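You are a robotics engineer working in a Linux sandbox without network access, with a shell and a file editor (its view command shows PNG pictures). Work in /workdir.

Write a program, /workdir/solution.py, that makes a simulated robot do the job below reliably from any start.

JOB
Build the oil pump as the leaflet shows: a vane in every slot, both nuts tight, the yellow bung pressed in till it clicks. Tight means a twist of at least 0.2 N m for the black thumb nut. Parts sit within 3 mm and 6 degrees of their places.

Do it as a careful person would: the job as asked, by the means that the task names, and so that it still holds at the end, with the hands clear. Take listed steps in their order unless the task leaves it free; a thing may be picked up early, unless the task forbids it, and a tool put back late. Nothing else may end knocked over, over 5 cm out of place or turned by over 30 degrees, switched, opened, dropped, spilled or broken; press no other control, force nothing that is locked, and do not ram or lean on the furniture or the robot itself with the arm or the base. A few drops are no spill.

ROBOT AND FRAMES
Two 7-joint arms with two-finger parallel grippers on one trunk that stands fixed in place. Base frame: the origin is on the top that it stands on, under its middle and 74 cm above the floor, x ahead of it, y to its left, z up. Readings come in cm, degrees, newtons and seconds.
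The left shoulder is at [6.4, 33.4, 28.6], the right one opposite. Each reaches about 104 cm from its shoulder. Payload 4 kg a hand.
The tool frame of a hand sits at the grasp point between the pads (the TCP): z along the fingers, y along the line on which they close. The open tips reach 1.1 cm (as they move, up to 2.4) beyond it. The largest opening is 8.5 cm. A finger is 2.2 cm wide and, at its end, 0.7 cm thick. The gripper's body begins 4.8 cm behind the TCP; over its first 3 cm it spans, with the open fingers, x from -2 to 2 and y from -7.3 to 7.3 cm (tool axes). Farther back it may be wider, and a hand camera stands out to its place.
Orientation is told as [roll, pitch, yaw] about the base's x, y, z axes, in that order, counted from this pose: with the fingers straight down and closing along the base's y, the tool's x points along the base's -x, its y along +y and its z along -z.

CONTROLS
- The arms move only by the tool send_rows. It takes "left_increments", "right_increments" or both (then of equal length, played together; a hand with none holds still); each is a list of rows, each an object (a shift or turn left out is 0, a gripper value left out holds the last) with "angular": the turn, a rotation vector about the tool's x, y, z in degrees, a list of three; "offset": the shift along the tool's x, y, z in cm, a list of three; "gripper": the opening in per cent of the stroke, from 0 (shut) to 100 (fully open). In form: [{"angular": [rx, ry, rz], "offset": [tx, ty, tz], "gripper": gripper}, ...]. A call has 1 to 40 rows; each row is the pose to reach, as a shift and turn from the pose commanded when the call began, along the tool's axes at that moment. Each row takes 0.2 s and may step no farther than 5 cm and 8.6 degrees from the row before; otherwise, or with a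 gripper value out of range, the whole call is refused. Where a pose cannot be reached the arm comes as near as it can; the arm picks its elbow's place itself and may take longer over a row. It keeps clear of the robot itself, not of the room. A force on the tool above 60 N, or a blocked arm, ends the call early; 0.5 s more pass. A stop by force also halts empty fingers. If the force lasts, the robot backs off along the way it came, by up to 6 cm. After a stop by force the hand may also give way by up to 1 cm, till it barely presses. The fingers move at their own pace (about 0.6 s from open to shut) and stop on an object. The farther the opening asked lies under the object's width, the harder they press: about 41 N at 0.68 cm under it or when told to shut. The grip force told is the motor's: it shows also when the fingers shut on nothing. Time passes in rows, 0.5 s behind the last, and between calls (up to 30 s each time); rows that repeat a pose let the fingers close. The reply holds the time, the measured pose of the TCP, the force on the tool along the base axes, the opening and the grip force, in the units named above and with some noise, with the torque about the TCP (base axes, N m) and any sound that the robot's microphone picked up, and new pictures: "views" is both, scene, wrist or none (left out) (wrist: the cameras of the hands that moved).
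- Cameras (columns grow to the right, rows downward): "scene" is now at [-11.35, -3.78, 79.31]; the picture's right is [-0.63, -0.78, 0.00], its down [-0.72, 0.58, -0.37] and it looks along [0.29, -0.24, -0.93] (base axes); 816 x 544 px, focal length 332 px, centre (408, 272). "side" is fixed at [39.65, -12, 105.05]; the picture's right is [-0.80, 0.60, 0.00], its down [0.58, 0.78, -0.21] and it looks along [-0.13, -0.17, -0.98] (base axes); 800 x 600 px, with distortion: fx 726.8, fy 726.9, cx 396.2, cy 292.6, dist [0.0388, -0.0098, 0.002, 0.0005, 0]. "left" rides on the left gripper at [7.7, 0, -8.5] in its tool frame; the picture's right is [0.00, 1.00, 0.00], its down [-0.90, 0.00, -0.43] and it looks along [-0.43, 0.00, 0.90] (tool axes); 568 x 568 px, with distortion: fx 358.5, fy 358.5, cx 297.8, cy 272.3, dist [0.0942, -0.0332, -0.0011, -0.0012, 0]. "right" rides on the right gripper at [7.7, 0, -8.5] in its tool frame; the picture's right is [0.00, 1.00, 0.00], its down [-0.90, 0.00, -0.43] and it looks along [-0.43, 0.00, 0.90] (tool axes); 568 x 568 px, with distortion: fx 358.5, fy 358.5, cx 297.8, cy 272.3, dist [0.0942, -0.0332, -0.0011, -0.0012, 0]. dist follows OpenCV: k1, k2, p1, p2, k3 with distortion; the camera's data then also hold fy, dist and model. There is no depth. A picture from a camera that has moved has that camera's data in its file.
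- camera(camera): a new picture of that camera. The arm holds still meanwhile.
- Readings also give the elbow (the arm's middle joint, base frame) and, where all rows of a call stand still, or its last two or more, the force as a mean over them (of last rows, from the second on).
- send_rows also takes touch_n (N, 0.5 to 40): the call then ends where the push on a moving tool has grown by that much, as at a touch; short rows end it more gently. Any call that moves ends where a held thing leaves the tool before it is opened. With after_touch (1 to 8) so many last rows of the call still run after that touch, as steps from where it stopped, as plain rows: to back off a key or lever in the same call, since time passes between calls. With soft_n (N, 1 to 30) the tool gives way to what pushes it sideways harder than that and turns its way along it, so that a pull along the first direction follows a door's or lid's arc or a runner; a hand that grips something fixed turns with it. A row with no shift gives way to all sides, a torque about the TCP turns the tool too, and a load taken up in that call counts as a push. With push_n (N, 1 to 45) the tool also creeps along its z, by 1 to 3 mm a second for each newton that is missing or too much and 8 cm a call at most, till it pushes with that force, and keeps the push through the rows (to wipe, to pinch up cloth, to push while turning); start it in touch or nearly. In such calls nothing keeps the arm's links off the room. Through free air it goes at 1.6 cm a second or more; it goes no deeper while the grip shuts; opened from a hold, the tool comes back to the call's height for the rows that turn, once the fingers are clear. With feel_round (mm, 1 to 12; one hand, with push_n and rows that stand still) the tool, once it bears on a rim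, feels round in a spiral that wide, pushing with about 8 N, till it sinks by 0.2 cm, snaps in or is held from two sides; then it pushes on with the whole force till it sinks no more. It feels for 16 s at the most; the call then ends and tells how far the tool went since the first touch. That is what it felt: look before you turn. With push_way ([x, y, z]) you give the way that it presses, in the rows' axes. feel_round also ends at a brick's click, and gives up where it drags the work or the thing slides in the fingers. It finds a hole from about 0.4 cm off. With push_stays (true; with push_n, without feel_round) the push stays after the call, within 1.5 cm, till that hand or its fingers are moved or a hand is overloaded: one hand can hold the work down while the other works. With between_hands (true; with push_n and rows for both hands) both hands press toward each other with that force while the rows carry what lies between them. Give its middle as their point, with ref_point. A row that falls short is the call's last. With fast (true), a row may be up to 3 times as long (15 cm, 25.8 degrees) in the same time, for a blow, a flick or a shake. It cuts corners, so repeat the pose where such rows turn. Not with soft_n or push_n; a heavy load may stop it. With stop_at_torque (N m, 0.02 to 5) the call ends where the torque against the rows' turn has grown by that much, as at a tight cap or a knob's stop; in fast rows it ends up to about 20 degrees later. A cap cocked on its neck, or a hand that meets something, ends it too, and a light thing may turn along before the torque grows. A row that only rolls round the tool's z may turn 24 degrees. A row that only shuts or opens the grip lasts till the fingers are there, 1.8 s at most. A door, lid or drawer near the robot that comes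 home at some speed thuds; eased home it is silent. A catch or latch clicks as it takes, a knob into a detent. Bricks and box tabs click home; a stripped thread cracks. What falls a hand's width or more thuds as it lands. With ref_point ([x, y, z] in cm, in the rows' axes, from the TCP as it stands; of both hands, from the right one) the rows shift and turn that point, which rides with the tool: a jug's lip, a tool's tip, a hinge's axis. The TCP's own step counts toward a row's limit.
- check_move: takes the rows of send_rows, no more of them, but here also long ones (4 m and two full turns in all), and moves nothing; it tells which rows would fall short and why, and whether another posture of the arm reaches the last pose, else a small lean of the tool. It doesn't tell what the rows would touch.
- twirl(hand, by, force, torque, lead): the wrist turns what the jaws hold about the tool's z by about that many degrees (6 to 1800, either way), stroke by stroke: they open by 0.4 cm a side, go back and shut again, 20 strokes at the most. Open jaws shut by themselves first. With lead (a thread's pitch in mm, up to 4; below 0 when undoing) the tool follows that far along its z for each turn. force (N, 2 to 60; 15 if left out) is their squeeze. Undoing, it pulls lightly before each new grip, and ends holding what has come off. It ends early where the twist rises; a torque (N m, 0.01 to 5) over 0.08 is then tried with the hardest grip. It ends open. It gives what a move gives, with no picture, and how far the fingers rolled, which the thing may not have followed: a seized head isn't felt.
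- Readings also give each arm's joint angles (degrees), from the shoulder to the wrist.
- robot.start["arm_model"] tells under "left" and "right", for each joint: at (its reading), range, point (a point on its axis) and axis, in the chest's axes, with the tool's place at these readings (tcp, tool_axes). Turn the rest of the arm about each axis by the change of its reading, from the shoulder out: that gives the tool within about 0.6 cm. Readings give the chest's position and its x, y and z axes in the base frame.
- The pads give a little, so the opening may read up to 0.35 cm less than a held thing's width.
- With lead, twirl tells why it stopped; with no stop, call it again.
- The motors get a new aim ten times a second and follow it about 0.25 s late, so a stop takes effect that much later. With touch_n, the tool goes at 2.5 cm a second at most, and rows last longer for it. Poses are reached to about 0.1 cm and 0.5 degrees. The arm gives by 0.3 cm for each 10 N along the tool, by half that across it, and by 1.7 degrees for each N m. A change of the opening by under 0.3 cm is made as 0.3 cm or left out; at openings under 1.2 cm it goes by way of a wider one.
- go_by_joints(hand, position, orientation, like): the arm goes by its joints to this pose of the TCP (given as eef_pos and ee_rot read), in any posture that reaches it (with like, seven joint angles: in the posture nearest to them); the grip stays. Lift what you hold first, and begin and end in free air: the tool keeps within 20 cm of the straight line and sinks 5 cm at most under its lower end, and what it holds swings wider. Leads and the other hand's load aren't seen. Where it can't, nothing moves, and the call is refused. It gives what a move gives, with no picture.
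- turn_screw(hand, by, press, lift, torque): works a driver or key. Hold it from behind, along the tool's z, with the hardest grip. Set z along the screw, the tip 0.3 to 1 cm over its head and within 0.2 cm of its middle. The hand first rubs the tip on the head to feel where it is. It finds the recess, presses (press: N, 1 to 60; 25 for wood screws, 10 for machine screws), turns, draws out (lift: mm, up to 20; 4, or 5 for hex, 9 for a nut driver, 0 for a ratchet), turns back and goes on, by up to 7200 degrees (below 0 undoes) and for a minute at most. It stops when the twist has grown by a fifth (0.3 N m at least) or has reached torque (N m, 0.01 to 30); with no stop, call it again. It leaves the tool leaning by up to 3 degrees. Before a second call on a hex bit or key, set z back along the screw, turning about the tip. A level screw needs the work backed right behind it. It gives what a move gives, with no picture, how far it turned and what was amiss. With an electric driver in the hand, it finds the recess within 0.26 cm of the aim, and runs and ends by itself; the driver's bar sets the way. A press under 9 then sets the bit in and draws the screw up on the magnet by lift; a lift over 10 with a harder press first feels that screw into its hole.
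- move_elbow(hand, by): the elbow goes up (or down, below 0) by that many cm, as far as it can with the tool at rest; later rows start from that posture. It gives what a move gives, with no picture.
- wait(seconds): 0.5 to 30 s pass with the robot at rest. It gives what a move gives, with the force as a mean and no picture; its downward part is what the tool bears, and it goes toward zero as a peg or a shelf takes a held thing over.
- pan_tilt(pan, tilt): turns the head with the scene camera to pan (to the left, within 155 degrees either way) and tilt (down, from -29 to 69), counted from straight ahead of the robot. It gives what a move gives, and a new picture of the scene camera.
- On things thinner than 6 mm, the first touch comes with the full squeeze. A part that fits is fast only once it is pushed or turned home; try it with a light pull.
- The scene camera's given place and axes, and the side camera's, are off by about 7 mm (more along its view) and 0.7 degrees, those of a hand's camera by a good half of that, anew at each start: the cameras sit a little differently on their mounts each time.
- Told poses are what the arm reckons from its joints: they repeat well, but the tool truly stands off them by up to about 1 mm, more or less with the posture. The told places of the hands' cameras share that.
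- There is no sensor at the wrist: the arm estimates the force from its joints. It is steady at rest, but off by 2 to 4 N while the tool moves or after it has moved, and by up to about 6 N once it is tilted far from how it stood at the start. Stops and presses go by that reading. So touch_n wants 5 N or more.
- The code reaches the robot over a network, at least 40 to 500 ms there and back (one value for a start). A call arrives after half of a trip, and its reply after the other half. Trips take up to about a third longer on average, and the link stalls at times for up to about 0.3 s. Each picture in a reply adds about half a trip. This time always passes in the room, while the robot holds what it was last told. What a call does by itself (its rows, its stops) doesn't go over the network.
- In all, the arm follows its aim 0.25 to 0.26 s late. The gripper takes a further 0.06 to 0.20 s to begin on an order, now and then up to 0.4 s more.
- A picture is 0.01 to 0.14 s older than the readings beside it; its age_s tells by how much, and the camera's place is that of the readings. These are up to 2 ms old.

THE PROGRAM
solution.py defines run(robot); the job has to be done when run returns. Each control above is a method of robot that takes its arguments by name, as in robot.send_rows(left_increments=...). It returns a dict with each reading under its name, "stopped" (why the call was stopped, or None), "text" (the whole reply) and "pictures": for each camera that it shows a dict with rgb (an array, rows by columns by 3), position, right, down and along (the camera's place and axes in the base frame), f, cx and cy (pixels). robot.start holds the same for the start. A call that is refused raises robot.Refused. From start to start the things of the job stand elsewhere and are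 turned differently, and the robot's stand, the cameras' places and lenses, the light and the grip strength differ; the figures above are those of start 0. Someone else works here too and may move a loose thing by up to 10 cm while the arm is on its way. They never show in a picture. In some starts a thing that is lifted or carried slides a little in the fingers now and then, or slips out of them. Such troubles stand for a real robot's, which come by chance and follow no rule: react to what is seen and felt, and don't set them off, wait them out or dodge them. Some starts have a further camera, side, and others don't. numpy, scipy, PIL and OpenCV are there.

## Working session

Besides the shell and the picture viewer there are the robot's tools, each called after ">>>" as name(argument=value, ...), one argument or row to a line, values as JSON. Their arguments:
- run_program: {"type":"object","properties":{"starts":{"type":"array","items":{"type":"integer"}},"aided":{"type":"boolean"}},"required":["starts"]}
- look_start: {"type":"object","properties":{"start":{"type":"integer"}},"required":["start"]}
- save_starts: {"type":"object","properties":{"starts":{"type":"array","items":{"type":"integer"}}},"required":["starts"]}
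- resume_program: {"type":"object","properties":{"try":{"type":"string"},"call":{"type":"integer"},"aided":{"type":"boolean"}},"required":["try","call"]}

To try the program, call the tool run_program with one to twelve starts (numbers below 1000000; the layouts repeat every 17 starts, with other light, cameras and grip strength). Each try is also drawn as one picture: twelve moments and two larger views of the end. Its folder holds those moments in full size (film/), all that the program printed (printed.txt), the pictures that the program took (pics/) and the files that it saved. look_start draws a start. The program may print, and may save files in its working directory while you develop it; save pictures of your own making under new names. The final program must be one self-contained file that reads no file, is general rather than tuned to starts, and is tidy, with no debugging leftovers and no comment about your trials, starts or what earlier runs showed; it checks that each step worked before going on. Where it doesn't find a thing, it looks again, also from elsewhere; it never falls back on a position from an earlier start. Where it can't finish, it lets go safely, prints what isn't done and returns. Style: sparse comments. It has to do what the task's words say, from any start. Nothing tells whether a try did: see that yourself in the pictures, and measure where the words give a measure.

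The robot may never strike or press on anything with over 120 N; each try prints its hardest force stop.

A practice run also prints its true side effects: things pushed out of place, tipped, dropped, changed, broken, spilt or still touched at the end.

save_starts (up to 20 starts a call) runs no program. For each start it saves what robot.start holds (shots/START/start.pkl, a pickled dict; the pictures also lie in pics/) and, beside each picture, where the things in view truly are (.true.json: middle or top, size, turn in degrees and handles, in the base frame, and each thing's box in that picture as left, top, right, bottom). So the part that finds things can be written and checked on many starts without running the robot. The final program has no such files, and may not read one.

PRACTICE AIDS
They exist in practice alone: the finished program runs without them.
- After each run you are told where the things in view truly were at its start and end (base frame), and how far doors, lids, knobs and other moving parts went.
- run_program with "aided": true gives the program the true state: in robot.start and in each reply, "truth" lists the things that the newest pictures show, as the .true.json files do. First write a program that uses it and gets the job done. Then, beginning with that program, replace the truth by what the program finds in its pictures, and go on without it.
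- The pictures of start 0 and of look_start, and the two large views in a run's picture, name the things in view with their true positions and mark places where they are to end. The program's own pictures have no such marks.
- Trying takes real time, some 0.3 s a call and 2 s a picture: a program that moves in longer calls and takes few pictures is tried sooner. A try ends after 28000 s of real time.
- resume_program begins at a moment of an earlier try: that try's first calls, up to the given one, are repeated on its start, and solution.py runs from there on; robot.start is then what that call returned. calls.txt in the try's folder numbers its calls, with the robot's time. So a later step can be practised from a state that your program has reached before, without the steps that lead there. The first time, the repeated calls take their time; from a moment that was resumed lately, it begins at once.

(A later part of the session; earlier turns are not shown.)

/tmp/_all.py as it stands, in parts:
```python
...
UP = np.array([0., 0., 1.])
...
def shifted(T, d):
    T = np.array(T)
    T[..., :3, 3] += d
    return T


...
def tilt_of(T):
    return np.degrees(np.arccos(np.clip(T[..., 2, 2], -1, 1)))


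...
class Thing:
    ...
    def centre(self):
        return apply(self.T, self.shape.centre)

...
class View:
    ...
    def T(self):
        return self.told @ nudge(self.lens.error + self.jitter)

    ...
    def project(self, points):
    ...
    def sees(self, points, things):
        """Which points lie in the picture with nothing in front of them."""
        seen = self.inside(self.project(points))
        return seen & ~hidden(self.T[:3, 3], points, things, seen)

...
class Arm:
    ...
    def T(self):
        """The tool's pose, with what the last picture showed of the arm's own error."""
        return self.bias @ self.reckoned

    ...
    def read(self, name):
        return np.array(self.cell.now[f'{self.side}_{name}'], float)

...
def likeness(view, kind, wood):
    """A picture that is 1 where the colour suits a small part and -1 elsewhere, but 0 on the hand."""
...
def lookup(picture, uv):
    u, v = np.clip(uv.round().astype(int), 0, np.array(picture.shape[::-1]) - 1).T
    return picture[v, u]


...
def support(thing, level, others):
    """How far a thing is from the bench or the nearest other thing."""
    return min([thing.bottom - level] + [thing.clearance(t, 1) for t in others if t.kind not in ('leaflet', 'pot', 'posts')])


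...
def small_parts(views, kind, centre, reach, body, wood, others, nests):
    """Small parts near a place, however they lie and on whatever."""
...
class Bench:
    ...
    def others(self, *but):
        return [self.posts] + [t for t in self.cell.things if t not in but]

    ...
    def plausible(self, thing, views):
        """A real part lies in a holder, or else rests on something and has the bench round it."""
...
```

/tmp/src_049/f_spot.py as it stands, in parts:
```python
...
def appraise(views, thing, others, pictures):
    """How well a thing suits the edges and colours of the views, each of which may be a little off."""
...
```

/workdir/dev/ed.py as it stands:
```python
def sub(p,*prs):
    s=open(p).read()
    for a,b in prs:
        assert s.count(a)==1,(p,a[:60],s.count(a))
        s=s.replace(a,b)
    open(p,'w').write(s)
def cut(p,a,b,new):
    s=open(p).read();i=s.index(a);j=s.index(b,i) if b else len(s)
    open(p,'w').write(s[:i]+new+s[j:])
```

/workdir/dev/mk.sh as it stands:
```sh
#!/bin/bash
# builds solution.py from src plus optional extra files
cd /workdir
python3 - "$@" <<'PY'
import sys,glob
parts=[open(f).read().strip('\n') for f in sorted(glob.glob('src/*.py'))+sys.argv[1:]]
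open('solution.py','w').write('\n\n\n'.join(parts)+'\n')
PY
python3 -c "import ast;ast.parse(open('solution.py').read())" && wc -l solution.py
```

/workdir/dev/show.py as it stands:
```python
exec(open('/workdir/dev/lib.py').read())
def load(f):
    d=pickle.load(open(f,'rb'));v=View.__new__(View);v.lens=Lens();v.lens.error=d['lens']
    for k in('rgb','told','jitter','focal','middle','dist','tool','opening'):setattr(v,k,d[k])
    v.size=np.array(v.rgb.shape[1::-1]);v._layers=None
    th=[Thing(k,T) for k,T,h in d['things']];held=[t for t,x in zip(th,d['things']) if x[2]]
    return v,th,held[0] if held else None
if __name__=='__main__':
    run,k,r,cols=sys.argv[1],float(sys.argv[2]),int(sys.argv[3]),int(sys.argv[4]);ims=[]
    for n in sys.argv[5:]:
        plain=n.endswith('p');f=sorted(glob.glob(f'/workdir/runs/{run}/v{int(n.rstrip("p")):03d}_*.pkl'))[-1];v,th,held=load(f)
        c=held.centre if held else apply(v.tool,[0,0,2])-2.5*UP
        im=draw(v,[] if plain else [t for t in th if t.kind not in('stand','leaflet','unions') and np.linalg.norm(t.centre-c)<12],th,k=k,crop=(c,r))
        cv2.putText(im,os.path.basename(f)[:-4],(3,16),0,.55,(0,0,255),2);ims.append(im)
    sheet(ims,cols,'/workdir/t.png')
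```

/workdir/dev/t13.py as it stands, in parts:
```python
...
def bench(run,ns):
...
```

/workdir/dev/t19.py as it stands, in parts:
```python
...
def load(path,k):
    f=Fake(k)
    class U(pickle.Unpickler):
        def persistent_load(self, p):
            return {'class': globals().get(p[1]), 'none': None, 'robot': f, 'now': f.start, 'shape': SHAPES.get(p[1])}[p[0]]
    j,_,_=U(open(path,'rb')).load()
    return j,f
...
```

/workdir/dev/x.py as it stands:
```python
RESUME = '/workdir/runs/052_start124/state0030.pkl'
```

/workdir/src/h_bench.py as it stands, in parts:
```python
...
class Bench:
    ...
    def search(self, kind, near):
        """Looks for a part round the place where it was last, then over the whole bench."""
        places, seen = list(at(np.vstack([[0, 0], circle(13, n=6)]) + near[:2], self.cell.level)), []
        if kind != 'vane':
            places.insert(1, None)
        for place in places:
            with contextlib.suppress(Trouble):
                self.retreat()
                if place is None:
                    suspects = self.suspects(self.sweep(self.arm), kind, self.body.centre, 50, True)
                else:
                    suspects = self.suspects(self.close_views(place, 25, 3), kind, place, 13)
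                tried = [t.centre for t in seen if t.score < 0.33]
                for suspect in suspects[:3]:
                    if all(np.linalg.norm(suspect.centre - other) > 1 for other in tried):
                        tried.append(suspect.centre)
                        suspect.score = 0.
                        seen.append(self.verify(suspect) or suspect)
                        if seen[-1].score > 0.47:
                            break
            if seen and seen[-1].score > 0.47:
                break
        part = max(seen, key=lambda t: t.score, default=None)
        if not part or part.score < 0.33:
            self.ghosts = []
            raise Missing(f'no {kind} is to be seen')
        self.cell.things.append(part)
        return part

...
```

View /workdir/runs/054_start136/film.png

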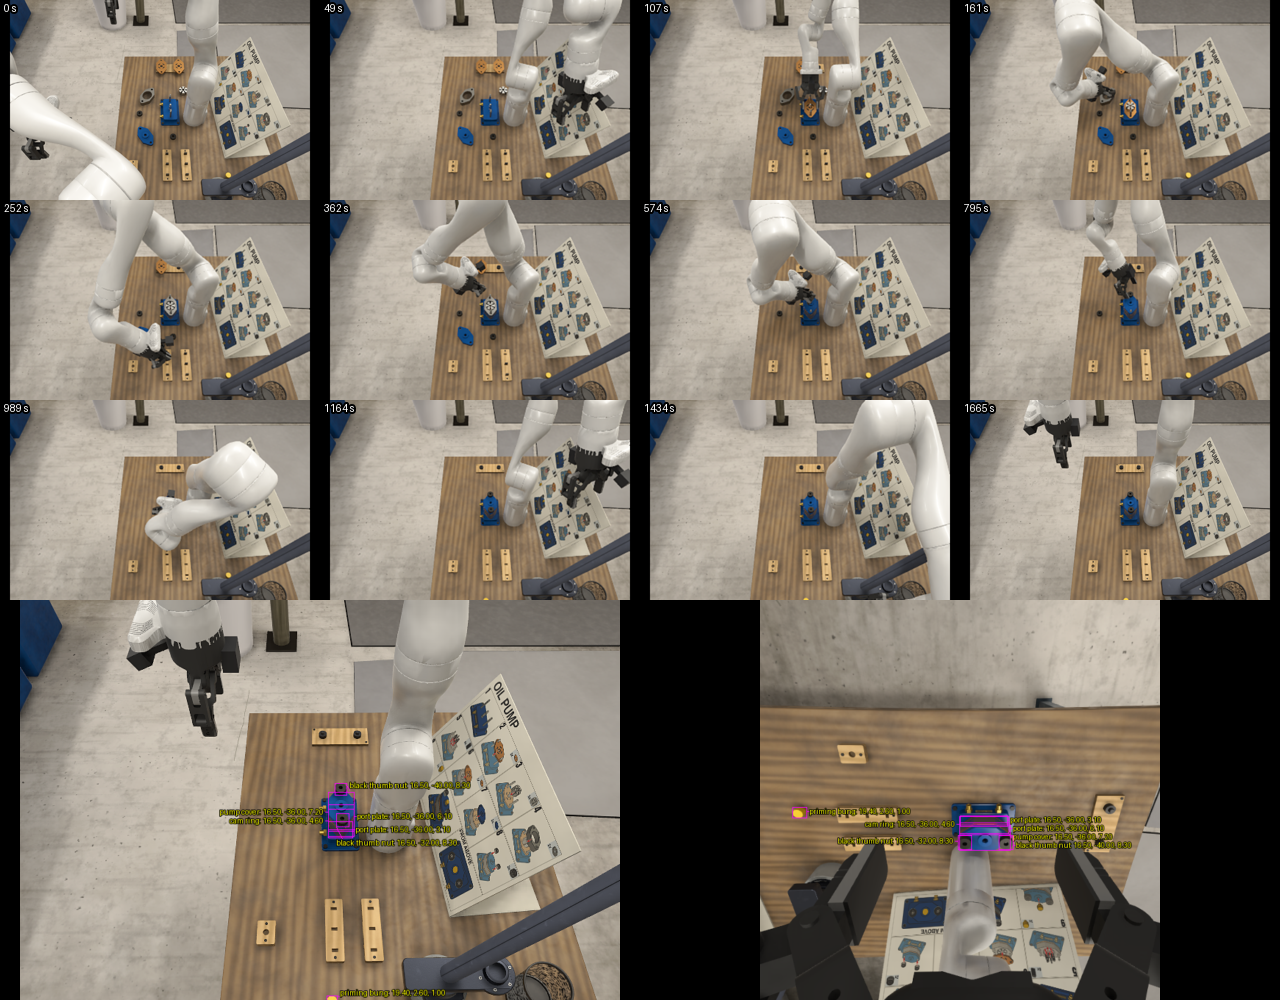

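```bash
cd /workdir && cat src/f_spot.py; cat dev/t19.py; ls runs/054_start136 | grep -E "v07[0-9]|v08[4-6]|v10[2-4]|state" | tr '\n' ' '
```

```text
SMALL = ('vane', 'nut', 'bung')


def likeness(view, kind, wood):
    """A picture that is 1 where the colour suits a small part and -1 elsewhere, but 0 on the hand."""
    image = view.layers[0]
    if kind == 'bung':
        r, g, b = np.moveaxis(np.log((image + 8.) / (wood + 8.)), -1, 0)
        suits = g - b > 0.24 + 1.5 * np.maximum(r - g, 0)
    else:
        warmer = warmth(image) - warmth(wood)
        bench = abs(warmer) < 0.04
        light = image.sum(2) / (np.median(image.sum(2)[bench]) if bench.any() else wood.sum())
        suits = (warmer > -0.33) & ((light < 0.48) | (warmer < -0.085) & (light < 1.15))
    return (2 * suits.astype(np.float32) - 1) * view.mask(view.hand())


def lookup(picture, uv):
    u, v = np.clip(uv.round().astype(int), 0, np.array(picture.shape[::-1]) - 1).T
    return picture[v, u]


def blobs(views, pictures, points, others):
    """The middles and sizes of those clusters in a grid of points which have the colour wherever they are seen."""
    grid, points = points.shape[:-1], points.reshape(-1, 3)
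    index = np.flatnonzero(np.isfinite(points[:, 2]))
    for exact in (False, True):
        tally = np.zeros(len(index))
        for view, picture in zip(views, pictures):
            uv = view.project(points[index])
            seen, suits = view.sees(points[index], others if exact else ()), lookup(picture, uv)
            against = seen & (suits < 0) & (exact or lookup(view.mask(others), uv) > 0)
            index, tally = index[~against], (tally + (seen & (suits > 0)))[~against]
        index = index[tally >= 2]
    found = np.zeros(len(points), bool)
    found[index] = True
    labels, count = ndimage.label(found.reshape(grid), np.ones((3, 3, 3)))
    labels = labels.ravel()[index]
    return [(points[index[labels == n]].mean(0), size) for n, size in enumerate(np.bincount(labels)) if n and size > 5]


def attitudes(kind):
    """Ways in which a small part may be turned; those in which it rests on level ground come first."""
    if kind == 'vane':
        rests = [np.eye(3), about(0, 90), about(1, 90)]
        leans = [about(axis, a) @ R for axis, R in ((0, rests[0]), (1, rests[0]), (1, rests[1] @ rests[2]))
                 for a in (-68, -45, -22, 22, 45, 68)]
        return [about(2, yaw) @ R for R in rests + leans for yaw in range(0, 180, 15)]
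    return [np.eye(3), about(0, 180)] + [about(2, yaw) @ about(0, a) for a in (90, 22, 45, 68, 112, 135, 158)
                                         for yaw in range(0, 360, 20)]


def cover_blob(views, pictures, kind, middle, level, others, count=7):
    """The poses near a place in which a small part's silhouette covers most of its colour."""
    cell, half, shape = 0.08, 40, SHAPES[kind]
    j, i = pairs(*[np.arange(-half, half + 1) * cell] * 2)
    offsets = np.column_stack(pairs(*[np.arange(-0.96, 1, 0.12)] * 3))
    patches = []
    for view, picture in zip(views, pictures):
        ray = unit(middle - view.T[:3, 3])
        axes = np.array([unit(np.cross(view.T[:3, 1], ray)), unit(np.cross(ray, np.cross(view.T[:3, 1], ray)))])
        points = middle + np.c_[i, j] @ axes
        patch = lookup(picture, view.project(points)) * view.sees(points - 0.3 * ray, others)
        spots = (offsets @ axes.T / cell + half).round().astype(int)
        patches.append((patch.reshape(2 * half + 1, -1).astype(np.float32), axes, spots))
    found = []
    for R in attitudes(kind):
        score = np.zeros(len(offsets))
        for patch, axes, spots in patches:
            kernel = np.zeros((41, 41), np.float32)
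            for solid in shape.solids:
                outline = (solid.corners - shape.centre) @ R.T @ axes.T / cell + 20
                cv2.fillConvexPoly(kernel, cv2.convexHull((outline * 16).astype(np.int32)), 1, shift=4)
            score += cv2.filter2D(patch, -1, kernel, borderType=cv2.BORDER_CONSTANT)[spots[:, 1], spots[:, 0]]
        above = middle[2] + offsets[:, 2] + ((shape.corners - shape.centre) @ R[2]).min() - level
        score = np.where(above > -0.1, score * (1.1 if abs(R[2]).max() > 0.99 else 1), -np.inf)
        found.append((score.max(), pose(middle + offsets[score.argmax()] - R @ shape.centre, R)))
    return [T for score, T in sorted(found, key=lambda pair: -pair[0])[:count] if score > 0]


def support(thing, level, others):
    """How far a thing is from the bench or the nearest other thing."""
    return min([thing.bottom - level] + [thing.clearance(t, 1) for t in others if t.kind not in ('leaflet', 'pot', 'posts')])


def coincides(thing, others):
    return any(t.distance(thing.centre[None]) < -0.1 or t.kind == thing.kind and gap(t.T, thing.T)[0] < 0.7 for t in others)


def settled(thing, level, others):
    """The pose in which a part lies flat on what is under it, or None if it is far from that."""
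    R = thing.T[:3, :3]
    up = R[:, abs(R[2]).argmax()] * np.sign(R[2, abs(R[2]).argmax()])
    if thing.kind in PERIOD and abs(R[2, 2]) < 0.7:
        up = unit(UP - R[:, 2] * R[2, 2])
    if up[2] < np.cos(np.radians(25 if thing.kind in SMALL else 4)):
        return None
    R = turn(np.degrees(np.cross(up, UP))) @ R
    calm = Thing(thing.kind, pose(thing.centre - R @ thing.shape.centre, R))
    floors = [level] + [t.T[2, 3] + solid.high[2] for t in others if calm.clearance(t) < 0.5 for solid in t.shape.solids]
    drop = min(calm.bottom - np.array(floors), key=abs)
    return shifted(calm.T, -drop * UP) if abs(drop) < 0.45 else calm.T


def rimmed(trace, picture):
    """How much of a thing's outline has its colour inside and another outside, and how much of it is seen."""
    thing, view = trace.thing, trace.view
    trace.update()
    to_eye = apply(inv(thing.T), view.T[:3, 3]) - trace.edges[:, :3]
    rim = ((trace.edges[:, 6:9] * to_eye).sum(1) > 0) != ((trace.edges[:, 9:12] * to_eye).sum(1) > 0)
    uv, normal, share = trace.uv[rim], trace.normal[rim], trace.share[rim]
    scale = view.focal[0] / np.linalg.norm(thing.centre - view.T[:3, 3])
    out = normal * np.sign(((uv - view.project(thing.centre)) * normal).sum(1))[:, None] * scale
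    found = [share @ ((lookup(picture, uv + shift - 0.15 * out) > 0) * (1 - lookup(picture, uv + shift + 0.22 * out)) / 2)
             for shift in np.column_stack(pairs(*[np.arange(-2, 3) * 0.05 * scale] * 2))]
    return max(found), share.sum()


def appraise(views, thing, others, pictures):
    """How well a thing suits the edges and colours of the views, each of which may be a little off."""
    traces, rims = [], [(0, 4)]
    for view, picture in itertools.zip_longest(views, pictures):
        copy = Thing(thing.kind, thing.T)
        refine(traces_of([view], copy, others), {copy: (0.08, 0.08, 0.08, 0.3, 0.3, 0.3)}, (3, 1.5))
        for trace in traces_of([view], copy, others):
            traces.append(trace)
            rims += [rimmed(trace, picture)] if pictures else []
    found, seen = np.sum(rims, axis=0)
    if pictures:
        return np.sqrt(agreement(traces)) * found / seen
    return agreement(traces) * tinted(thing.kind, colour(views, thing, others))


def best_fit(views, kind, poses, level, others, pictures=()):
    """The part that best suits the views when it is fitted from each of these poses, or None."""
    found = []
    for T in poses:
        thing = Thing(kind, T)
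        reaches, play = ((4, 2.5), 0.3) if kind in SMALL else ((10, 6, 4, 2.5), 1)
        refine(traces_of(views, thing, others), {thing: (play, play, play, 12, 12, 12)}, reaches)
        calm = Thing(kind, settled(thing, level, others))
        thing.score = appraise(views, thing, others, pictures)
        found.append((thing.score - 0.5 * (support(thing, level, others) < -0.3), thing))
        if calm.T is not None:
            refine(traces_of(views, calm, others), {calm: (0.3, 0.3, 0.01, 0.05, 0.05, 8)}, (4, 2.5))
            calm.score = appraise(views, calm, others, pictures)
            above = support(calm, level, others)
            found.append((calm.score + 0.07 * (abs(above) < 0.1) - 0.5 * (above < -0.3), calm))
    return max(found, key=lambda pair: pair[0])[1] if found else None


def small_parts(views, kind, centre, reach, body, wood, others, nests):
    """Small parts near a place, however they lie and on whatever."""
    alike = [t for t in others if t.kind in (('unions', 'bung') if kind == 'bung' else ('nut', 'vane'))]
    pictures = [np.minimum(likeness(view, kind, wood), view.mask(alike)) for view in views]
    across, level = np.arange(-reach, reach, 0.3), body.T[2, 3]
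    points = np.stack(np.meshgrid(across + centre[0], across + centre[1], np.arange(0.25, 10.5, 0.3)), -1)
    beside = (abs(apply(inv(body.T), points.reshape(-1, 3))[:, :2]) > (7, 4.2)).any(1).reshape(points.shape[:-1])
    points[..., 2] = np.where(beside & (points[..., 2] > 3.7), np.nan, points[..., 2] + level)
    spread = [cv2.dilate(picture, np.ones((3, 3), np.uint8)) for picture in pictures]
    usual = 1.5 * np.prod(SHAPES[kind].high - SHAPES[kind].low) / 0.3 ** 3
    middles = [m for m, size in sorted(blobs(views, spread, points, others), key=lambda b: abs(np.log(b[1] / usual)))
               if all(t.distance(m[None]) > 0.4 for t in others if t.kind == 'leaflet')]
    starts = [cover_blob(views, pictures, kind, middle, level, others) for middle in middles[:8]] + [[T] for T in nests]
    return [best_fit(views, kind, poses, level, others, pictures) for poses in starts]


def leaning_parts(views, kind, centre, reach, level, others):
    """Big parts that lie aslant or on top of other things."""
    points, directions, lengths, height = outline(kind, np.eye(4))
    radius, starts, found = np.linalg.norm(points, axis=1).max(), [], []
    tilts = [np.eye(3)] + [about(2, a) @ about(0, t) @ about(2, -a) for t in (13, 27) for a in range(0, 360, 45)]
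    for view in views:
        eye, plane = view.T[:3, 3], level + height + 1.3
        chart = Chart([view], centre, reach + radius, plane, cell=0.25)
        for _, x, y, yaw in chart.peaks(points, directions, lengths, np.arange(0, PERIOD.get(kind, 180), 5), 5, 2):
            ray = np.array([x, y, plane]) - eye
            for z, R in itertools.product(level + height + np.arange(0, 7.1, 0.7), tilts):
                thing = Thing(kind, pose(eye + ray * (z - eye[2]) / ray[2], R @ about(2, yaw)) @ pose(-height * UP))
                if abs(support(thing, level, others)) < 0.45 and not coincides(thing, others):
                    traces = traces_of(views, thing, others)
                    for trace in traces:
                        trace.match(5)
                    starts.append((sum(t.weight.sum() for t in traces) / (sum(t.share.sum() for t in traces) + 9), thing.T))
    for _, T in sorted(starts, key=lambda start: -start[0])[:40]:
        found.append(best_fit(views, kind, [T], level, others))
    return found
# loads a checkpoint offline
exec(open('/workdir/dev/t11.py').read().split("if __name__=='__main__'")[0])
import __main__
def load(path,k):
    f=Fake(k)
    class U(pickle.Unpickler):
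        def persistent_load(self, p):
            return {'class': globals().get(p[1]), 'none': None, 'robot': f, 'now': f.start, 'shape': SHAPES.get(p[1])}[p[0]]
    j,_,_=U(open(path,'rb')).load()
    return j,f
if __name__=='__main__':
    j,f=load('/workdir/runs/047_start101/state0466.pkl',16)
    other,=[a for a in j.cell.arms if a is not j.arm]
    print(j.arm.side,[(t.kind,t.T[:3,3].round(1)) for t in j.cell.things])
    j.park(other)
    nut=j.loose('nut')[0];arm=j.arm
    toward, lean, side = pairs(np.arange(0, 360, 6), np.arange(-45, 46, 5), BOTH)
    R = leaning(toward, lean)
    out = side[:, None] * R[:, :, 1]
    along = np.cross(out, UP)
    spot = apply(nut.T, UP) + RIM * out
    tools = pose(spot + (0.35 - STROKE / 2) * out - 0.55 * along - (tip_reach(STROKE) - 0.55) * R[:, :, 2], R)
    q, costs = arm.postures(np.stack([shifted(tools, d) for d in (LIFT * UP, 0 * UP, 2 * along - 3 * out)], 1))
    _, elbow, wrist, _ = arm.chain.frames(q[:, :, 1])
    levers = [abs((np.cross(spot[:, None] - wrist[..., :3, 3], push[:, None]) * axis).sum(-1)) / 100
              for push in (out, out - 0.55 * along) for axis in (elbow[..., :3, 2], wrist[..., :3, 1])]
    bites = np.minimum(WRIST_TORQUE / np.nan_to_num(np.max(levers, 0), nan=9), BITE)
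    ok=np.isfinite(costs)
    print('reach',ok.any(1).sum(),'bite',(ok&(bites>42)).any(1).sum())
    rows=[]
    for i in np.flatnonzero((ok&(bites>36)).any(1)):
        ks=[k for k in np.flatnonzero(ok[i]&(bites[i]>36))]
        lr=[arm.link_room(q[i,k]).min() for k in ks]
        good=[k for k,l in zip(ks,lr) if l>0.3]
        if not good: continue
        best=None
        for rise in (0,.25,.5):
            tool = shifted(tools[i], rise * UP)
            moves = (-0.6 * out[i], 1.3 * along[i] - 0.6 * out[i], 1.3 * along[i], 0 * UP, LIFT * UP)
            r=[arm.hand_room(shifted(tool, d), STROKE, [nut], 0.6) for d in moves]
            if best is None or min(r)>min(best[1])+.05: best=(rise,r)
        if min(best[1])>0.05: rows.append((bites[i,good].max(),toward[i],lean[i],side[i],round(heading(out[i])),best[0],np.round(best[1],2),len(good)))
    for r in sorted(rows,key=lambda r:-r[0])[:50]: print(*r)
state0035.pkl state0052.pkl state0069.pkl state0095.pkl state0112.pkl state0139.pkl state0156.pkl state0181.pkl state0199.pkl state0218.pkl state0236.pkl state0255.pkl state0360.pkl state0452.pkl state0581.pkl state0665.pkl v070_sweep.pkl v071_sweep.pkl v072_sweep.pkl v073_sweep.pkl v074_close.pkl v075_close.pkl v076_close.pkl v077_sweep.pkl v078_sweep.pkl v079_sweep.pkl v084_close.pkl v085_close.pkl v086_close.pkl v102_close.pkl v103_close.pkl v104_close.pkl 
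```

```bash
cd /workdir && python3 - <<'E'
import pickle,glob,numpy as np,cv2
ims=[]
for n in (74,75,76,84,85,86,102,103,104):
    d=pickle.load(open(glob.glob(f'runs/054_start136/v{n:03d}_*.pkl')[0],'rb'))
    im=np.asarray(d['rgb']);
    if im.dtype!=np.uint8: im=np.clip(im*(255 if im.max()<2 else 1),0,255).astype(np.uint8)
    ims.append(cv2.resize(im,(380,380)))
cv2.imwrite('t.png',np.vstack([np.hstack(ims[i:i+3]) for i in (0,3,6)])[...,::-1])
E
```

```text
(no output)
```

View /workdir/t.png

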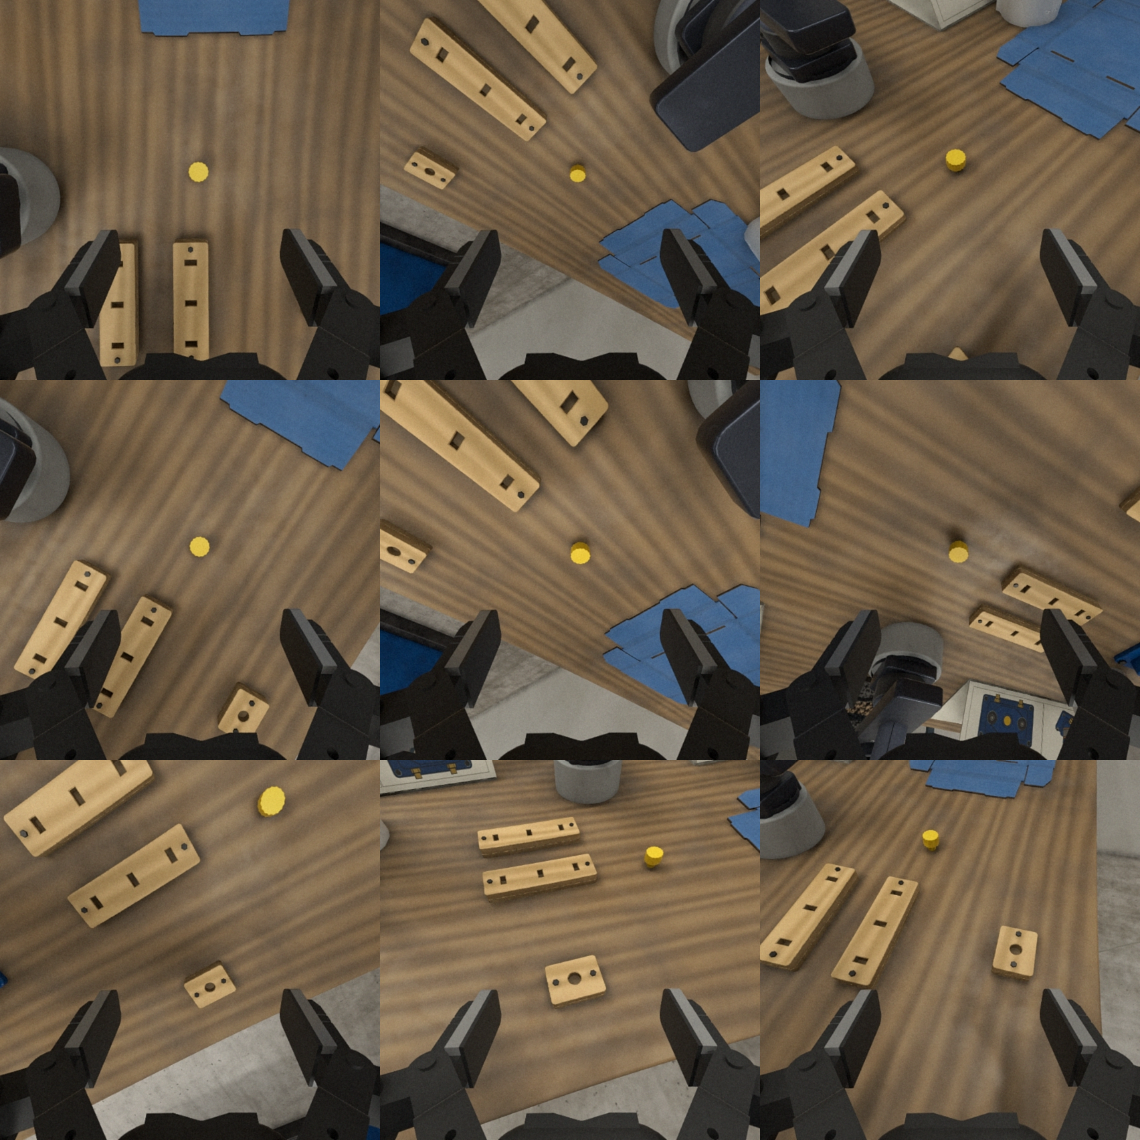

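```bash
cd /workdir && grep -l "jitter" dev/*.py; cat dev/t13.py | head -50; sed -n 1,110p src/d_vision.py
```

```text
dev/show.py
dev/t5.py
dev/tail.py
# offline search test: t13.py [-p] run_start:n-m ...   (truth from the last snapshot)
exec(open('/workdir/dev/t12.py').read().split("\nif __name__")[0])
def bench(run,ns):
    L=[load(sorted(glob.glob(f'{run}/v{n:03d}_*.pkl'))[-1]) for n in ns];views=[l[0] for l in L];th=L[-1][1]
    j=Job.__new__(Job);j.cell=type('C',(),{})();j.cell.things=th;j.cell.all=lambda k:[t for t in th if t.kind==k]
    j.posts=posts();j.body=j.cell.all('body')[0];j.cell.level=j.body.T[2,3];j.ghosts=[]
    j.fitted=[t for t in th if t.kind in ORDER and np.linalg.norm((t.T-j.body.T)[:2,3])<4.5 and t.T[2,3]>2.5]
    import pickle as pk
    st=(sorted(glob.glob(run+'/state*.pkl'))+[0])[0]
    if not st: WOOD[run]=np.median(views[0].rgb[150:350,150:400].reshape(-1,3),0)
    class U(pk.Unpickler):
        def persistent_load(s,p): return globals().get(p[1]) if p[0]=='class' else SHAPES.get(p[1]) if p[0]=='shape' else None
    if run not in WOOD: WOOD[run]=U(open(st,'rb')).load()[0].wood
    j.wood=WOOD[run]
    tr=[]
    for n in ns:
        t=pickle.load(open(sorted(glob.glob(f'{run}/v{n:03d}_*.pkl'))[-1],'rb')).get('truth') or []
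        for x in (t['things'] if isinstance(t,dict) else t):
            if not any(np.allclose(x['centre'],y['centre']) for y in tr): tr.append(x)
    return j,views,tr
WOOD={}
def cases(run):
    out=[];kind=None
    for l in open(run+'/log.txt'):
        m=re.search(r'recover the (\w+)|search Missing no (\w+)|checkpoint \d+ (\w+)',l)
        if m: kind=m.group(1) or m.group(2) or m.group(3)
        m=re.search(r'suspects \[([\d, ]+)\] \[ *([-\d.]+) +([-\d.]+) *\]',l)
        if m: out.append((kind,[int(x) for x in m.group(1).split(',')],np.array([float(m.group(2)),float(m.group(3)),0])))
    return out
if __name__=='__main__':
  ims=[];args=sys.argv[1:];pic='-p' in args;kinds=[a for a in args if a in ORDER];only=[int(a) for a in args if a.isdigit()];part=[a for a in args if '/' in a]
  for run in [r for a in args if '_' in a for r in sorted(glob.glob(f'/workdir/runs/{a.replace("_","_start")}'))]:
    for i,(kind,ns,c) in enumerate(cases(run)):
        if kinds and kind not in kinds or only and ns[0] not in only or part and i%int(part[0][2:])!=int(part[0][0]): continue
        j,views,tr=bench(run,ns);tr=[x for x in tr if kind in x['name'] and all(np.linalg.norm(x['centre']-t.centre)>.7 for t in j.cell.all(kind))]
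        reach=36 if len(ns)>3 else 13 if np.linalg.norm(views[0].T[:3,3]-c)>22 else 3
        alltr=tr;tr=[x for x in tr if np.abs(np.array(x['centre'])-c)[:2].max()<reach]
        if reach==3 and tr: c=np.array(tr[0]['centre'])
        t0=time.time();r=j.suspects(views,kind,c,reach,len(ns)>3)
        hit=lambda t:min([np.linalg.norm(t.centre-x['centre']) for x in alltr]+[9])
        print(run[-11:].replace('start',''),ns[0],kind,f'r{reach} {time.time()-t0:.0f}s',' '.join(f"{'HIT' if hit(t)<.8 else 'ghost'+str(t.centre.round(1))}{t.score:.2f}"+(str(np.round(t.dbg,2)) if hasattr(t,'dbg') else '')+(f'/{hit(t):.2f}/t{tilt_of(t.T):.0f}' if hit(t)<.8 else '') for t in r[:4]),
              *[f"MISS{x['centre']}t{x['tilt']}" for x in tr if all(np.linalg.norm(t.centre-x['centre'])>.8 for t in r)],flush=True)
        for v in views[:3] if pic and tr else ():
            uv=v.project(np.array(tr[0]['centre']));h=(3.5 if kind in SMALL else 9)*v.focal[0]/np.linalg.norm(tr[0]['centre']-v.T[:3,3]);k=100/h;M=np.array([[k,0,100-k*uv[0]],[0,k,100-k*uv[1]]])
            ims.append(cv2.warpAffine(v.rgb[...,::-1],M,(200,200),flags=cv2.INTER_CUBIC));cv2.putText(ims[-1],str(ns[0]),(3,14),0,.5,(0,0,255),2)
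            if kind in SMALL: ims.append(cv2.warpAffine(cv2.cvtColor((127+127*np.minimum(likeness(v,kind,j.wood),v.mask([t for t in j.others() if t.kind in('nut','vane')]))).astype(np.uint8),8),M,(200,200)))
  if ims: sheet(ims[:36],6,'/workdir/t.png')
MOUNT = pose([7.7, 0, -8.5], about(1, -25.6) @ about(2, 90))


class Lens:
    """How a camera truly sits against its told place."""

    def __init__(self):
        self.error = np.zeros(6)


def nudge(six):
    return pose(six[:3], turn(six[3:]))


class View:
    def __init__(self, picture, lens, tool, opening):
        self.lens, self.tool, self.opening = lens, tool, opening
        u, _, v = np.linalg.svd(np.array([picture['right'], picture['down'], picture['along']], float).T)
        self.told = pose(picture['position'], u @ v)
        self.jitter = np.zeros(6)
        self.focal = np.array([picture['f'], picture.get('fy', picture['f'])], float)
        self.middle = np.array([picture['cx'], picture['cy']], float)
        self.dist = np.array(picture.get('dist', np.zeros(5)), float)
        self.rgb = np.ascontiguousarray(picture['rgb'][..., :3])
        self.size = np.array(self.rgb.shape[1::-1])
        self._layers = None

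    @property
    def T(self):
        return self.told @ nudge(self.lens.error + self.jitter)

    @property
    def layers(self):
        """The smoothed picture and its two slopes."""
        if self._layers is None:
            image = cv2.GaussianBlur(self.rgb.astype(np.float32), (0, 0), 0.7)
            self._layers = (image, cv2.Sobel(image, -1, 1, 0) / 8, cv2.Sobel(image, -1, 0, 1) / 8)
        return self._layers

    def project(self, points):
        c = apply(inv(self.T), points)
        x, y = np.moveaxis(np.clip(c[..., :2] / np.maximum(c[..., 2:], 1e-3), -1.5, 1.5), -1, 0)
        k1, k2, p1, p2, k3 = self.dist
        r = x * x + y * y
        s = np.minimum(r, 2)
        k = 1 + s * (k1 + s * (k2 + s * k3))
        bent = [x * k + 2 * p1 * x * y + p2 * (r + 2 * x * x), y * k + 2 * p2 * x * y + p1 * (r + 2 * y * y)]
        return np.stack(bent, -1) * self.focal + self.middle

    def inside(self, uv, margin=4):
        return ((uv > margin) & (uv < self.size - 1 - margin)).all(-1)

    def sample(self, uv, layer=0):
        maps = np.ascontiguousarray(uv, np.float32).reshape(len(uv), -1, 2)
        return cv2.remap(self.layers[layer], maps, None, cv2.INTER_LINEAR,
                         borderMode=cv2.BORDER_REPLICATE).reshape(uv.shape[:-1] + (3,))

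    def hand(self):
        return [Thing('hand', self.tool, Hand.at(self.opening).front)]

    def sees(self, points, things):
        """Which points lie in the picture with nothing in front of them."""
        seen = self.inside(self.project(points))
        return seen & ~hidden(self.T[:3, 3], points, things, seen)

    def mask(self, things):
        """Where the picture shows none of these things."""
        free = np.ones(self.rgb.shape[:2], np.uint8)
        for thing in things:
            for solid in thing.shape.solids:
                points = apply(thing.T, np.vstack([solid.corners, solid.edges[:, :3]]))
                points = points[apply(inv(self.T), points)[:, 2] > 0.5]
                if len(points) > 2:
                    cv2.fillConvexPoly(free, cv2.convexHull(self.project(points).astype(np.int32)), 0)
        return cv2.erode(free, np.ones((7, 7), np.uint8))


def hidden(eye, points, things, among=None):
    out = np.zeros(len(points), bool)
    index = np.arange(len(points)) if among is None else np.flatnonzero(among)
    rays = unit(points - eye)

    def passing(index, centre, radius):
        to = centre - eye
        return index[to @ to - np.maximum(rays[index] @ to, 0) ** 2 < radius ** 2]

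    for thing in things:
        near = passing(index, thing.centre, thing.shape.radius)
        if len(near):
            back = inv(thing.T)
            for solid in thing.shape.solids:
                i = passing(near[~out[near]], apply(thing.T, solid.centre), solid.radius)
                if len(i):
                    out[i] = solid.hides(apply(back, eye), apply(back, points[i]))
    return out


def facing_edges(thing, eye):
    e = thing.shape.edges
    to_eye = unit(apply(inv(thing.T), eye) - e[:, :3])
    a, b = (e[:, 6:9] * to_eye).sum(1), (e[:, 9:12] * to_eye).sum(1)
    return e[((a > 0) != (b > 0)) | ((e[:, 13] > 0) & (np.minimum(a, b) > 0.1))]


class Trace:
    """The edges of one thing that a view can show, and where the picture has them."""

    def __init__(self, view, thing, others=()):
        self.view, self.thing = view, thing
        eye = view.T[:3, 3]
```

```bash
cd /workdir && cat > /tmp/b.py <<'E'
import sys
sys.argv=sys.argv[:1]
exec(open('/workdir/dev/t13.py').read().split("if __name__=='__main__':\n  ims")[0])
run='/workdir/runs/054_start136'
for ns in ([74,75,76],[84,85,86],[102,103,104]):
    j,views,tr=bench(run,ns)
    c=np.array([19.4,2.4,0]);others=j.others()
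    print(j.wood,j.cell.level,views[0].lens.error,[(t.kind,t.centre.round(0)) for t in others if np.linalg.norm(t.centre-c)<25])
    r=small_parts(views,'bung',c,13,j.body,j.wood,others,[])
    for t in r:
        if t: print(ns,t.centre,tilt_of(t.T),t.score,j.plausible(t,views),support(t,j.cell.level,others))
    pictures=[likeness(v,'bung',j.wood) for v in views]
    for v,p in zip(views,pictures):
        print('  ',v.T[:3,3].round(1),[lookup(p,v.project(np.array([[19.4,2.3,z]])))[0] for z in (.5,1,1.5,1.9)],v.sees(np.array([[19.4,2.3,1.5]]),others))
E
python3 /tmp/b.py
```

```text
[113.3   94.54  71.79] -0.20403282157477548 [-0.04 -0.1  -0.67  0.3  -0.09  0.06] [('rack', array([ 19., -11.,   1.])), ('rack', array([ 11., -11.,   1.])), ('block', array([ 32., -10.,   0.]))]
[74, 75, 76] [19.42  2.31  1.38] 0.3058840602109969 0.753184743662509 False 0.580638881550976
   [19.4  3.  25.4] [np.float32(1.0), np.float32(1.0), np.float32(1.0), np.float32(1.0)] [ True]
   [  6.5 -10.2  25.8] [np.float32(1.0), np.float32(1.0), np.float32(1.0), np.float32(1.0)] [ True]
   [29.8 -7.5 20.9] [np.float32(1.0), np.float32(1.0), np.float32(1.0), np.float32(1.0)] [ True]
[113.3   94.54  71.79] -0.20403282157477548 [-0.04 -0.1  -0.67  0.3  -0.09  0.06] [('rack', array([ 19., -11.,   1.])), ('rack', array([ 11., -11.,   1.])), ('block', array([ 32., -10.,   0.]))]
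[84, 85, 86] [19.36  2.37  1.35] 0.6794211836032106 0.8249717655446172 False 0.5501100765785389
   [19.3  2.4 25.6] [np.float32(1.0), np.float32(1.0), np.float32(1.0), np.float32(1.0)] [ True]
   [ 9.3 -7.9 21.1] [np.float32(1.0), np.float32(1.0), np.float32(1.0), np.float32(1.0)] [ True]
   [31.8  9.4 21. ] [np.float32(1.0), np.float32(1.0), np.float32(1.0), np.float32(1.0)] [ True]
[113.3   94.54  71.79] -0.20403282157477548 [-0.04 -0.1  -0.67  0.3  -0.09  0.06] [('rack', array([ 19., -11.,   1.])), ('rack', array([ 11., -11.,   1.])), ('block', array([ 32., -10.,   0.]))]
[102, 103, 104] [19.44  2.18  0.97] 1.0051858950962402 0.7834131656075486 True 0.16546702052381732
[102, 103, 104] [18.24  3.37  0.78] 89.94126324607993 0.1209803099546401 True 0.00020944935832473144
   [20.1 -5.1 24.5] [np.float32(1.0), np.float32(1.0), np.float32(1.0), np.float32(1.0)] [ True]
   [ 40.  -12.3  20.9] [np.float32(1.0), np.float32(1.0), np.float32(1.0), np.float32(1.0)] [ True]
   [ 29.7 -22.5  21. ] [np.float32(1.0), np.float32(1.0), np.float32(1.0), np.float32(1.0)] [ True]
```

```bash
cd /workdir && cat dev/t13.sh; nproc; head -20 dev/t12.py | cut -c1-200; grep -l suspects runs/*/log.txt | wc -l; grep -c suspects runs/*/log.txt | awk -F: '$2>0{printf "%s:%s ",substr($1,6,length($1)-13),$2}'
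```

```text
#!/bin/bash
cd /workdir; (python3 dev/t13.py "$@" 0/2 > /tmp/l1.txt 2>&1 &  python3 dev/t13.py "$@" 1/2 > /tmp/l2.txt 2>&1; wait); cat /tmp/l1.txt /tmp/l2.txt | sort -k1,1 -k2n | grep "HIT\|MISS\|ghost\|Error\|line" | cut -c2-170 | sed 's/0\././g;s/  */ /g'
2
exec(open('/workdir/dev/show.py').read().split("if __name__")[0])
np.set_printoptions(precision=2)
def posts():
    rods=[rod(np.array([6.4,s*33.4,0]),np.array([6.4,s*33.4,32]),4.9) for s in(1,-1)]+[rod((0,0,0),(0,0,10),5.),rod((7,0,9),(-10,0,9),3.),rod((0,0,9),(-13,0,75),2.2)]
    return Thing('posts',np.eye(4),Shape(rods))
def groups(run):
    fs=sorted(glob.glob(run+'/v*_close.pkl'));out=[]
    for f in fs:
        n=int(os.path.basename(f)[1:4])
        if out and n==out[-1][-1][0]+1: out[-1].append((n,f))
        else: out.append([(n,f)])
    return out
if __name__=='__main__':
  ims=[];kind=sys.argv[1]
  for run in [r for a in sys.argv[2:] for r in sorted(glob.glob(f'/workdir/runs/{a}'))]:
    for g in groups(run):
        L=[load(f) for n,f in g];views=[l[0] for l in L];th=L[-1][1];others=th+[posts()];body=[t for t in th if t.kind=='body'][0]
        A=sum(np.eye(3)-np.outer(v.T[:3,2],v.T[:3,2]) for v in views)
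        c=np.mean([v.T[:3,3]-v.T[:3,2]*v.T[2,3]/v.T[2,2] for v in views],0)
        wood=np.median(shades(views,c+np.c_[circle(9),np.zeros(24)],others),0)
44
022_start0:2 022_start3:55 023_start0:2 023_start1:2 023_start16:2 023_start3:2 023_start6:2 023_start7:4 024_start0:49 024_start1:16 024_start16:45 024_start3:20 024_start6:14 024_start7:26 025_start3:4 025_start8:23 026_start51:2 026_start53:2 026_start55:8 026_start67:4 042_start73:14 042_start75:2 042_start76:2 042_start77:2 042_start78:4 044_start79:10 044_start80:2 044_start81:7 044_start82:4 044_start83:10 044_start84:2 047_start85:6 047_start88:2 047_start93:2 047_start98:10 049_start106:7 051_start106:4 052_start118:9 052_start119:8 052_start120:10 052_start129:8 054_start136:27 054_start148:2 054_start151:2 
```

```bash
cd /workdir && dev/mk.sh >/dev/null; head -5 dev/show.py | cut -c1-200; time dev/t13.sh '02[56]_*' '04?_*' '05?_*' > /tmp/before.txt; wc -l /tmp/before.txt
python3 - <<'E'
exec(open('dev/ed.py').read())
sub('src/f_spot.py',
('def settled(thing, level, others):','def settled(thing, level, others, reach=0.45):'),
('if abs(drop) < 0.45 else calm.T','if abs(drop) < reach else calm.T'),
('''            calm.score = appraise(views, calm, others, pictures)
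''','''            calm.score = appraise(views, calm, others, pictures)
            if calm.score > 0.5:  # far from the pump, the views tell heights less well
                calm.T = settled(calm, level, others, 0.95)
'''))
sub('src/h_bench.py',
('''                        suspect.score = 0.
''','''                        suspect.score = 0.34 * (suspect.score > 0.55)
'''))
E
dev/mk.sh; time dev/t13.sh '02[56]_*' '04?_*' '05?_*' > /tmp/after.txt; diff <(sed 's/ [0-9]*s / /' /tmp/before.txt) <(sed 's/ [0-9]*s / /' /tmp/after.txt)
```

```text
exec(open('/workdir/dev/lib.py').read())
def load(f):
    d=pickle.load(open(f,'rb'));v=View.__new__(View);v.lens=Lens();v.lens.error=d['lens']
    for k in('rgb','told','jitter','focal','middle','dist','tool','opening'):setattr(v,k,d[k])
    v.size=np.array(v.rgb.shape[1::-1]);v._layers=None
169 /tmp/before.txt
2606 solution.py
10c10
< 025_8 45 bung r3 HIT.71/.05/t90
---
> 025_8 45 bung r3 HIT.71/.06/t90
15c15
< 025_8 67 nut r13 HIT.56/.09/t179
---
> 025_8 67 nut r13 HIT.56/.09/t180
17c17
< 025_8 82 nut r13 HIT.55/.11/t180
---
> 025_8 82 nut r13 HIT.55/.12/t180
19c19
< 025_8 88 nut r13 HIT.58/.09/t180
---
> 025_8 88 nut r13 HIT.58/.10/t180
21,22c21,22
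< 025_8 94 nut r13 HIT.59/.07/t180
< 025_8 98 nut r13 HIT.63/.04/t0
---
> 025_8 94 nut r13 HIT.59/.08/t180
> 025_8 98 nut r13 HIT.63/.05/t0
30c30
< 26_55 21 vane r13 ghost[ 18.5 -25.2 1.7].65 ghost[ 5.4 -28.8 1.2].44 ghost[ 18.5 -25.3 2.5].38
---
> 26_55 21 vane r13 ghost[ 18.5 -25.3 2.5].59 ghost[ 5.4 -28.8 1.2].44
33c33
< 26_55 43 vane r3 ghost[ 11. -16.8 1.8].71 ghost[ 11. -16.8 1.8].64
---
> 26_55 43 vane r3 ghost[ 11.1 -16.8 2.6].64
59c59
< 42_76 33 vane r3 ghost[ 11. -15.2 1.7].66 ghost[ 11. -15.2 2.5].41
---
> 42_76 33 vane r3 ghost[ 11.1 -15.2 2.5].53
66c66
< 44_79 24 vane r13 ghost[16.6 26.1 1.7].58 ghost[16.6 26.1 1.7].56
---
> 44_79 24 vane r13 ghost[16.6 26.1 1.7].58
77c77
< 44_81 30 vane r13 ghost[18.3 27.6 .4].37
---
> 44_81 30 vane r13 ghost[22.6 23.8 1.8].52 ghost[18.3 27.6 .4].37
84,85c84,85
< 44_82 24 vane r13 ghost[ 18.5 -1.9 1.7].74 ghost[ 18.4 -1.8 2.5].28
< 44_82 27 vane r3 ghost[ 18.5 -1.9 1.7].77 ghost[ 18.5 -11. 2.5].27
---
> 44_82 24 vane r13 ghost[ 18.4 -1.8 2.5].28
> 44_82 27 vane r3 ghost[ 18.5 -11. 2.5].64
98,99c98,99
< 44_84 21 vane r13 ghost[ 21.4 -27.9 1.2].71 ghost[ 16.9 -39. 7.5].26
< 44_84 24 vane r3 ghost[ 21.3 -27.9 1.2].80
---
> 44_84 21 vane r13 ghost[ 21.4 -27.9 1.1].71 ghost[ 16.9 -39. 7.5].26
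> 44_84 24 vane r3 ghost[ 21.3 -27.9 1.1].80
111c111
< 47_98 31 vane r3 ghost[16.5 3.2 1.6].57 ghost[16.6 3.3 2.4].36
---
> 47_98 31 vane r3 ghost[16.5 3.3 2.4].57 ghost[16.5 3.3 2.4].57
135c135
< 2_118 88 nut r13 ghost[ 27.9 -42.1 .7].51
---
> 2_118 88 nut r13 ghost[ 27.9 -42.1 .8].51
155,156c155,156
< 2_129 22 vane r13 ghost[25.3 43.5 .5].70 ghost[19.6 49.8 6.5].35
< 2_129 25 vane r3 ghost[25.3 43.4 .5].78
---
> 2_129 22 vane r13 ghost[25.3 43.5 .4].70 ghost[19.6 49.8 6.5].35
> 2_129 25 vane r3 ghost[25.3 43.4 .4].78
162a163,169
> 4_136 74 bung r13 ghost[19.4 2.3 .8].78
> 4_136 84 bung r13 ghost[19.4 2.4 .8].83
> 4_136 87 bung r13 ghost[19.6 2.3 .8].82
> 4_136 90 bung r13 ghost[19.6 2.5 .8].81
> 4_136 93 bung r13 ghost[19.3 2.6 .8].69
> 4_136 96 bung r13 ghost[19.2 2.5 .8].74
> 4_136 99 bung r13 ghost[19.2 2.2 .8].79
163a171,177
> 4_136 105 bung r13 ghost[19.5 2.2 .8].72
> 4_136 115 bung r13 ghost[19.4 2.4 .8].82
> 4_136 118 bung r13 ghost[19.6 2.3 .8].82
> 4_136 121 bung r13 ghost[19.6 2.5 .8].80
> 4_136 124 bung r13 ghost[19.3 2.6 .8].71
> 4_136 127 bung r13 ghost[19.2 2.4 .8].77
> 4_136 130 bung r13 ghost[19.2 2.2 .8].79
164a179,185
> 4_136 136 bung r13 ghost[19.5 2.3 .8].79
> 4_136 146 bung r13 ghost[19.4 2.4 .8].83
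> 4_136 149 bung r13 ghost[19.5 2.3 .8].83
> 4_136 152 bung r13 ghost[19.5 2.6 .8].75
> 4_136 155 bung r13 ghost[19.3 2.7 .8].76
> 4_136 158 bung r13 ghost[19.2 2.5 .8].74
> 4_136 161 bung r13 ghost[19.2 2.2 .8].81
167c188
< 4_148 31 vane r3 ghost[ 18.7 -16.9 1.7].72 ghost[ 16.7 -17.5 .5].40 ghost[ 18.4 -16.7 2.5].26
---
> 4_148 31 vane r3 ghost[ 18.5 -16.8 2.5].72 ghost[ 16.7 -17.5 .5].40
real	4m58.892s
user	8m29.786s
sys	0m3.139s

real	4m24.310s
user	7m31.972s
sys	0m2.608s
```

```bash
cd /workdir && python3 - <<'E'
exec(open('dev/ed.py').read())
sub('src/f_spot.py',
('def settled(thing, level, others, reach=0.45):','def settled(thing, level, others):'),
('if abs(drop) < reach else calm.T','if abs(drop) < 0.45 else calm.T'),
('''            if calm.score > 0.5:  # far from the pump, the views tell heights less well
                calm.T = settled(calm, level, others, 0.95)
''','''            height = calm.bottom - level
            if calm.score > 0.5 and abs(height) < 0.95 and support(calm, level, others) >= min(height, 0.3):
                calm.T = shifted(calm.T, -height * UP)  # far from the pump, the views tell heights less well
'''))
E
dev/mk.sh; time dev/t13.sh '026_*' '04?_*' '05?_*' > /tmp/after.txt; diff <(grep -v '^025' /tmp/before.txt | sed 's/ [0-9]*s / /') <(sed 's/ [0-9]*s / /' /tmp/after.txt) | grep -v 4_136; grep -c 4_136 /tmp/after.txt
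```

```text
2607 solution.py
110c110
< 2_118 88 nut r13 ghost[ 27.9 -42.1 .7].51
---
> 2_118 88 nut r13 ghost[ 27.9 -42.1 .8].51
130,131c130,131
< 2_129 22 vane r13 ghost[25.3 43.5 .5].70 ghost[19.6 49.8 6.5].35
< 2_129 25 vane r3 ghost[25.3 43.4 .5].78
---
> 2_129 22 vane r13 ghost[25.3 43.5 .4].70 ghost[19.6 49.8 6.5].35
> 2_129 25 vane r3 ghost[25.3 43.4 .4].78
137a138,144
138a146,152
139a154,160
24
real	4m27.435s
user	7m11.146s
sys	0m2.231s
```

```bash
cd /workdir && cat dev/rs.sh; dev/rs.sh 054_start136 581
```

```text
#!/bin/bash
# rs.sh RUN STATE [extra]: builds a resuming solution and tells the call number
cd /workdir
t=$(grep "checkpoint $2 " runs/$1/log.txt | sed 's/^\[[0-9]* \([0-9.]*\)\].*/\1/')
echo "RESUME = '/workdir/runs/$1/state$(printf %04d $2).pkl'" > dev/x.py
dev/mk.sh dev/tail.py dev/x.py $3
awk -v t=$t '{d=$2-t; if(d<0)d=-d; if(d<0.6)print}' runs/$1/calls.txt
2787 solution.py
572 1311.6 s go_by_joints
573 1311.7 s camera
```

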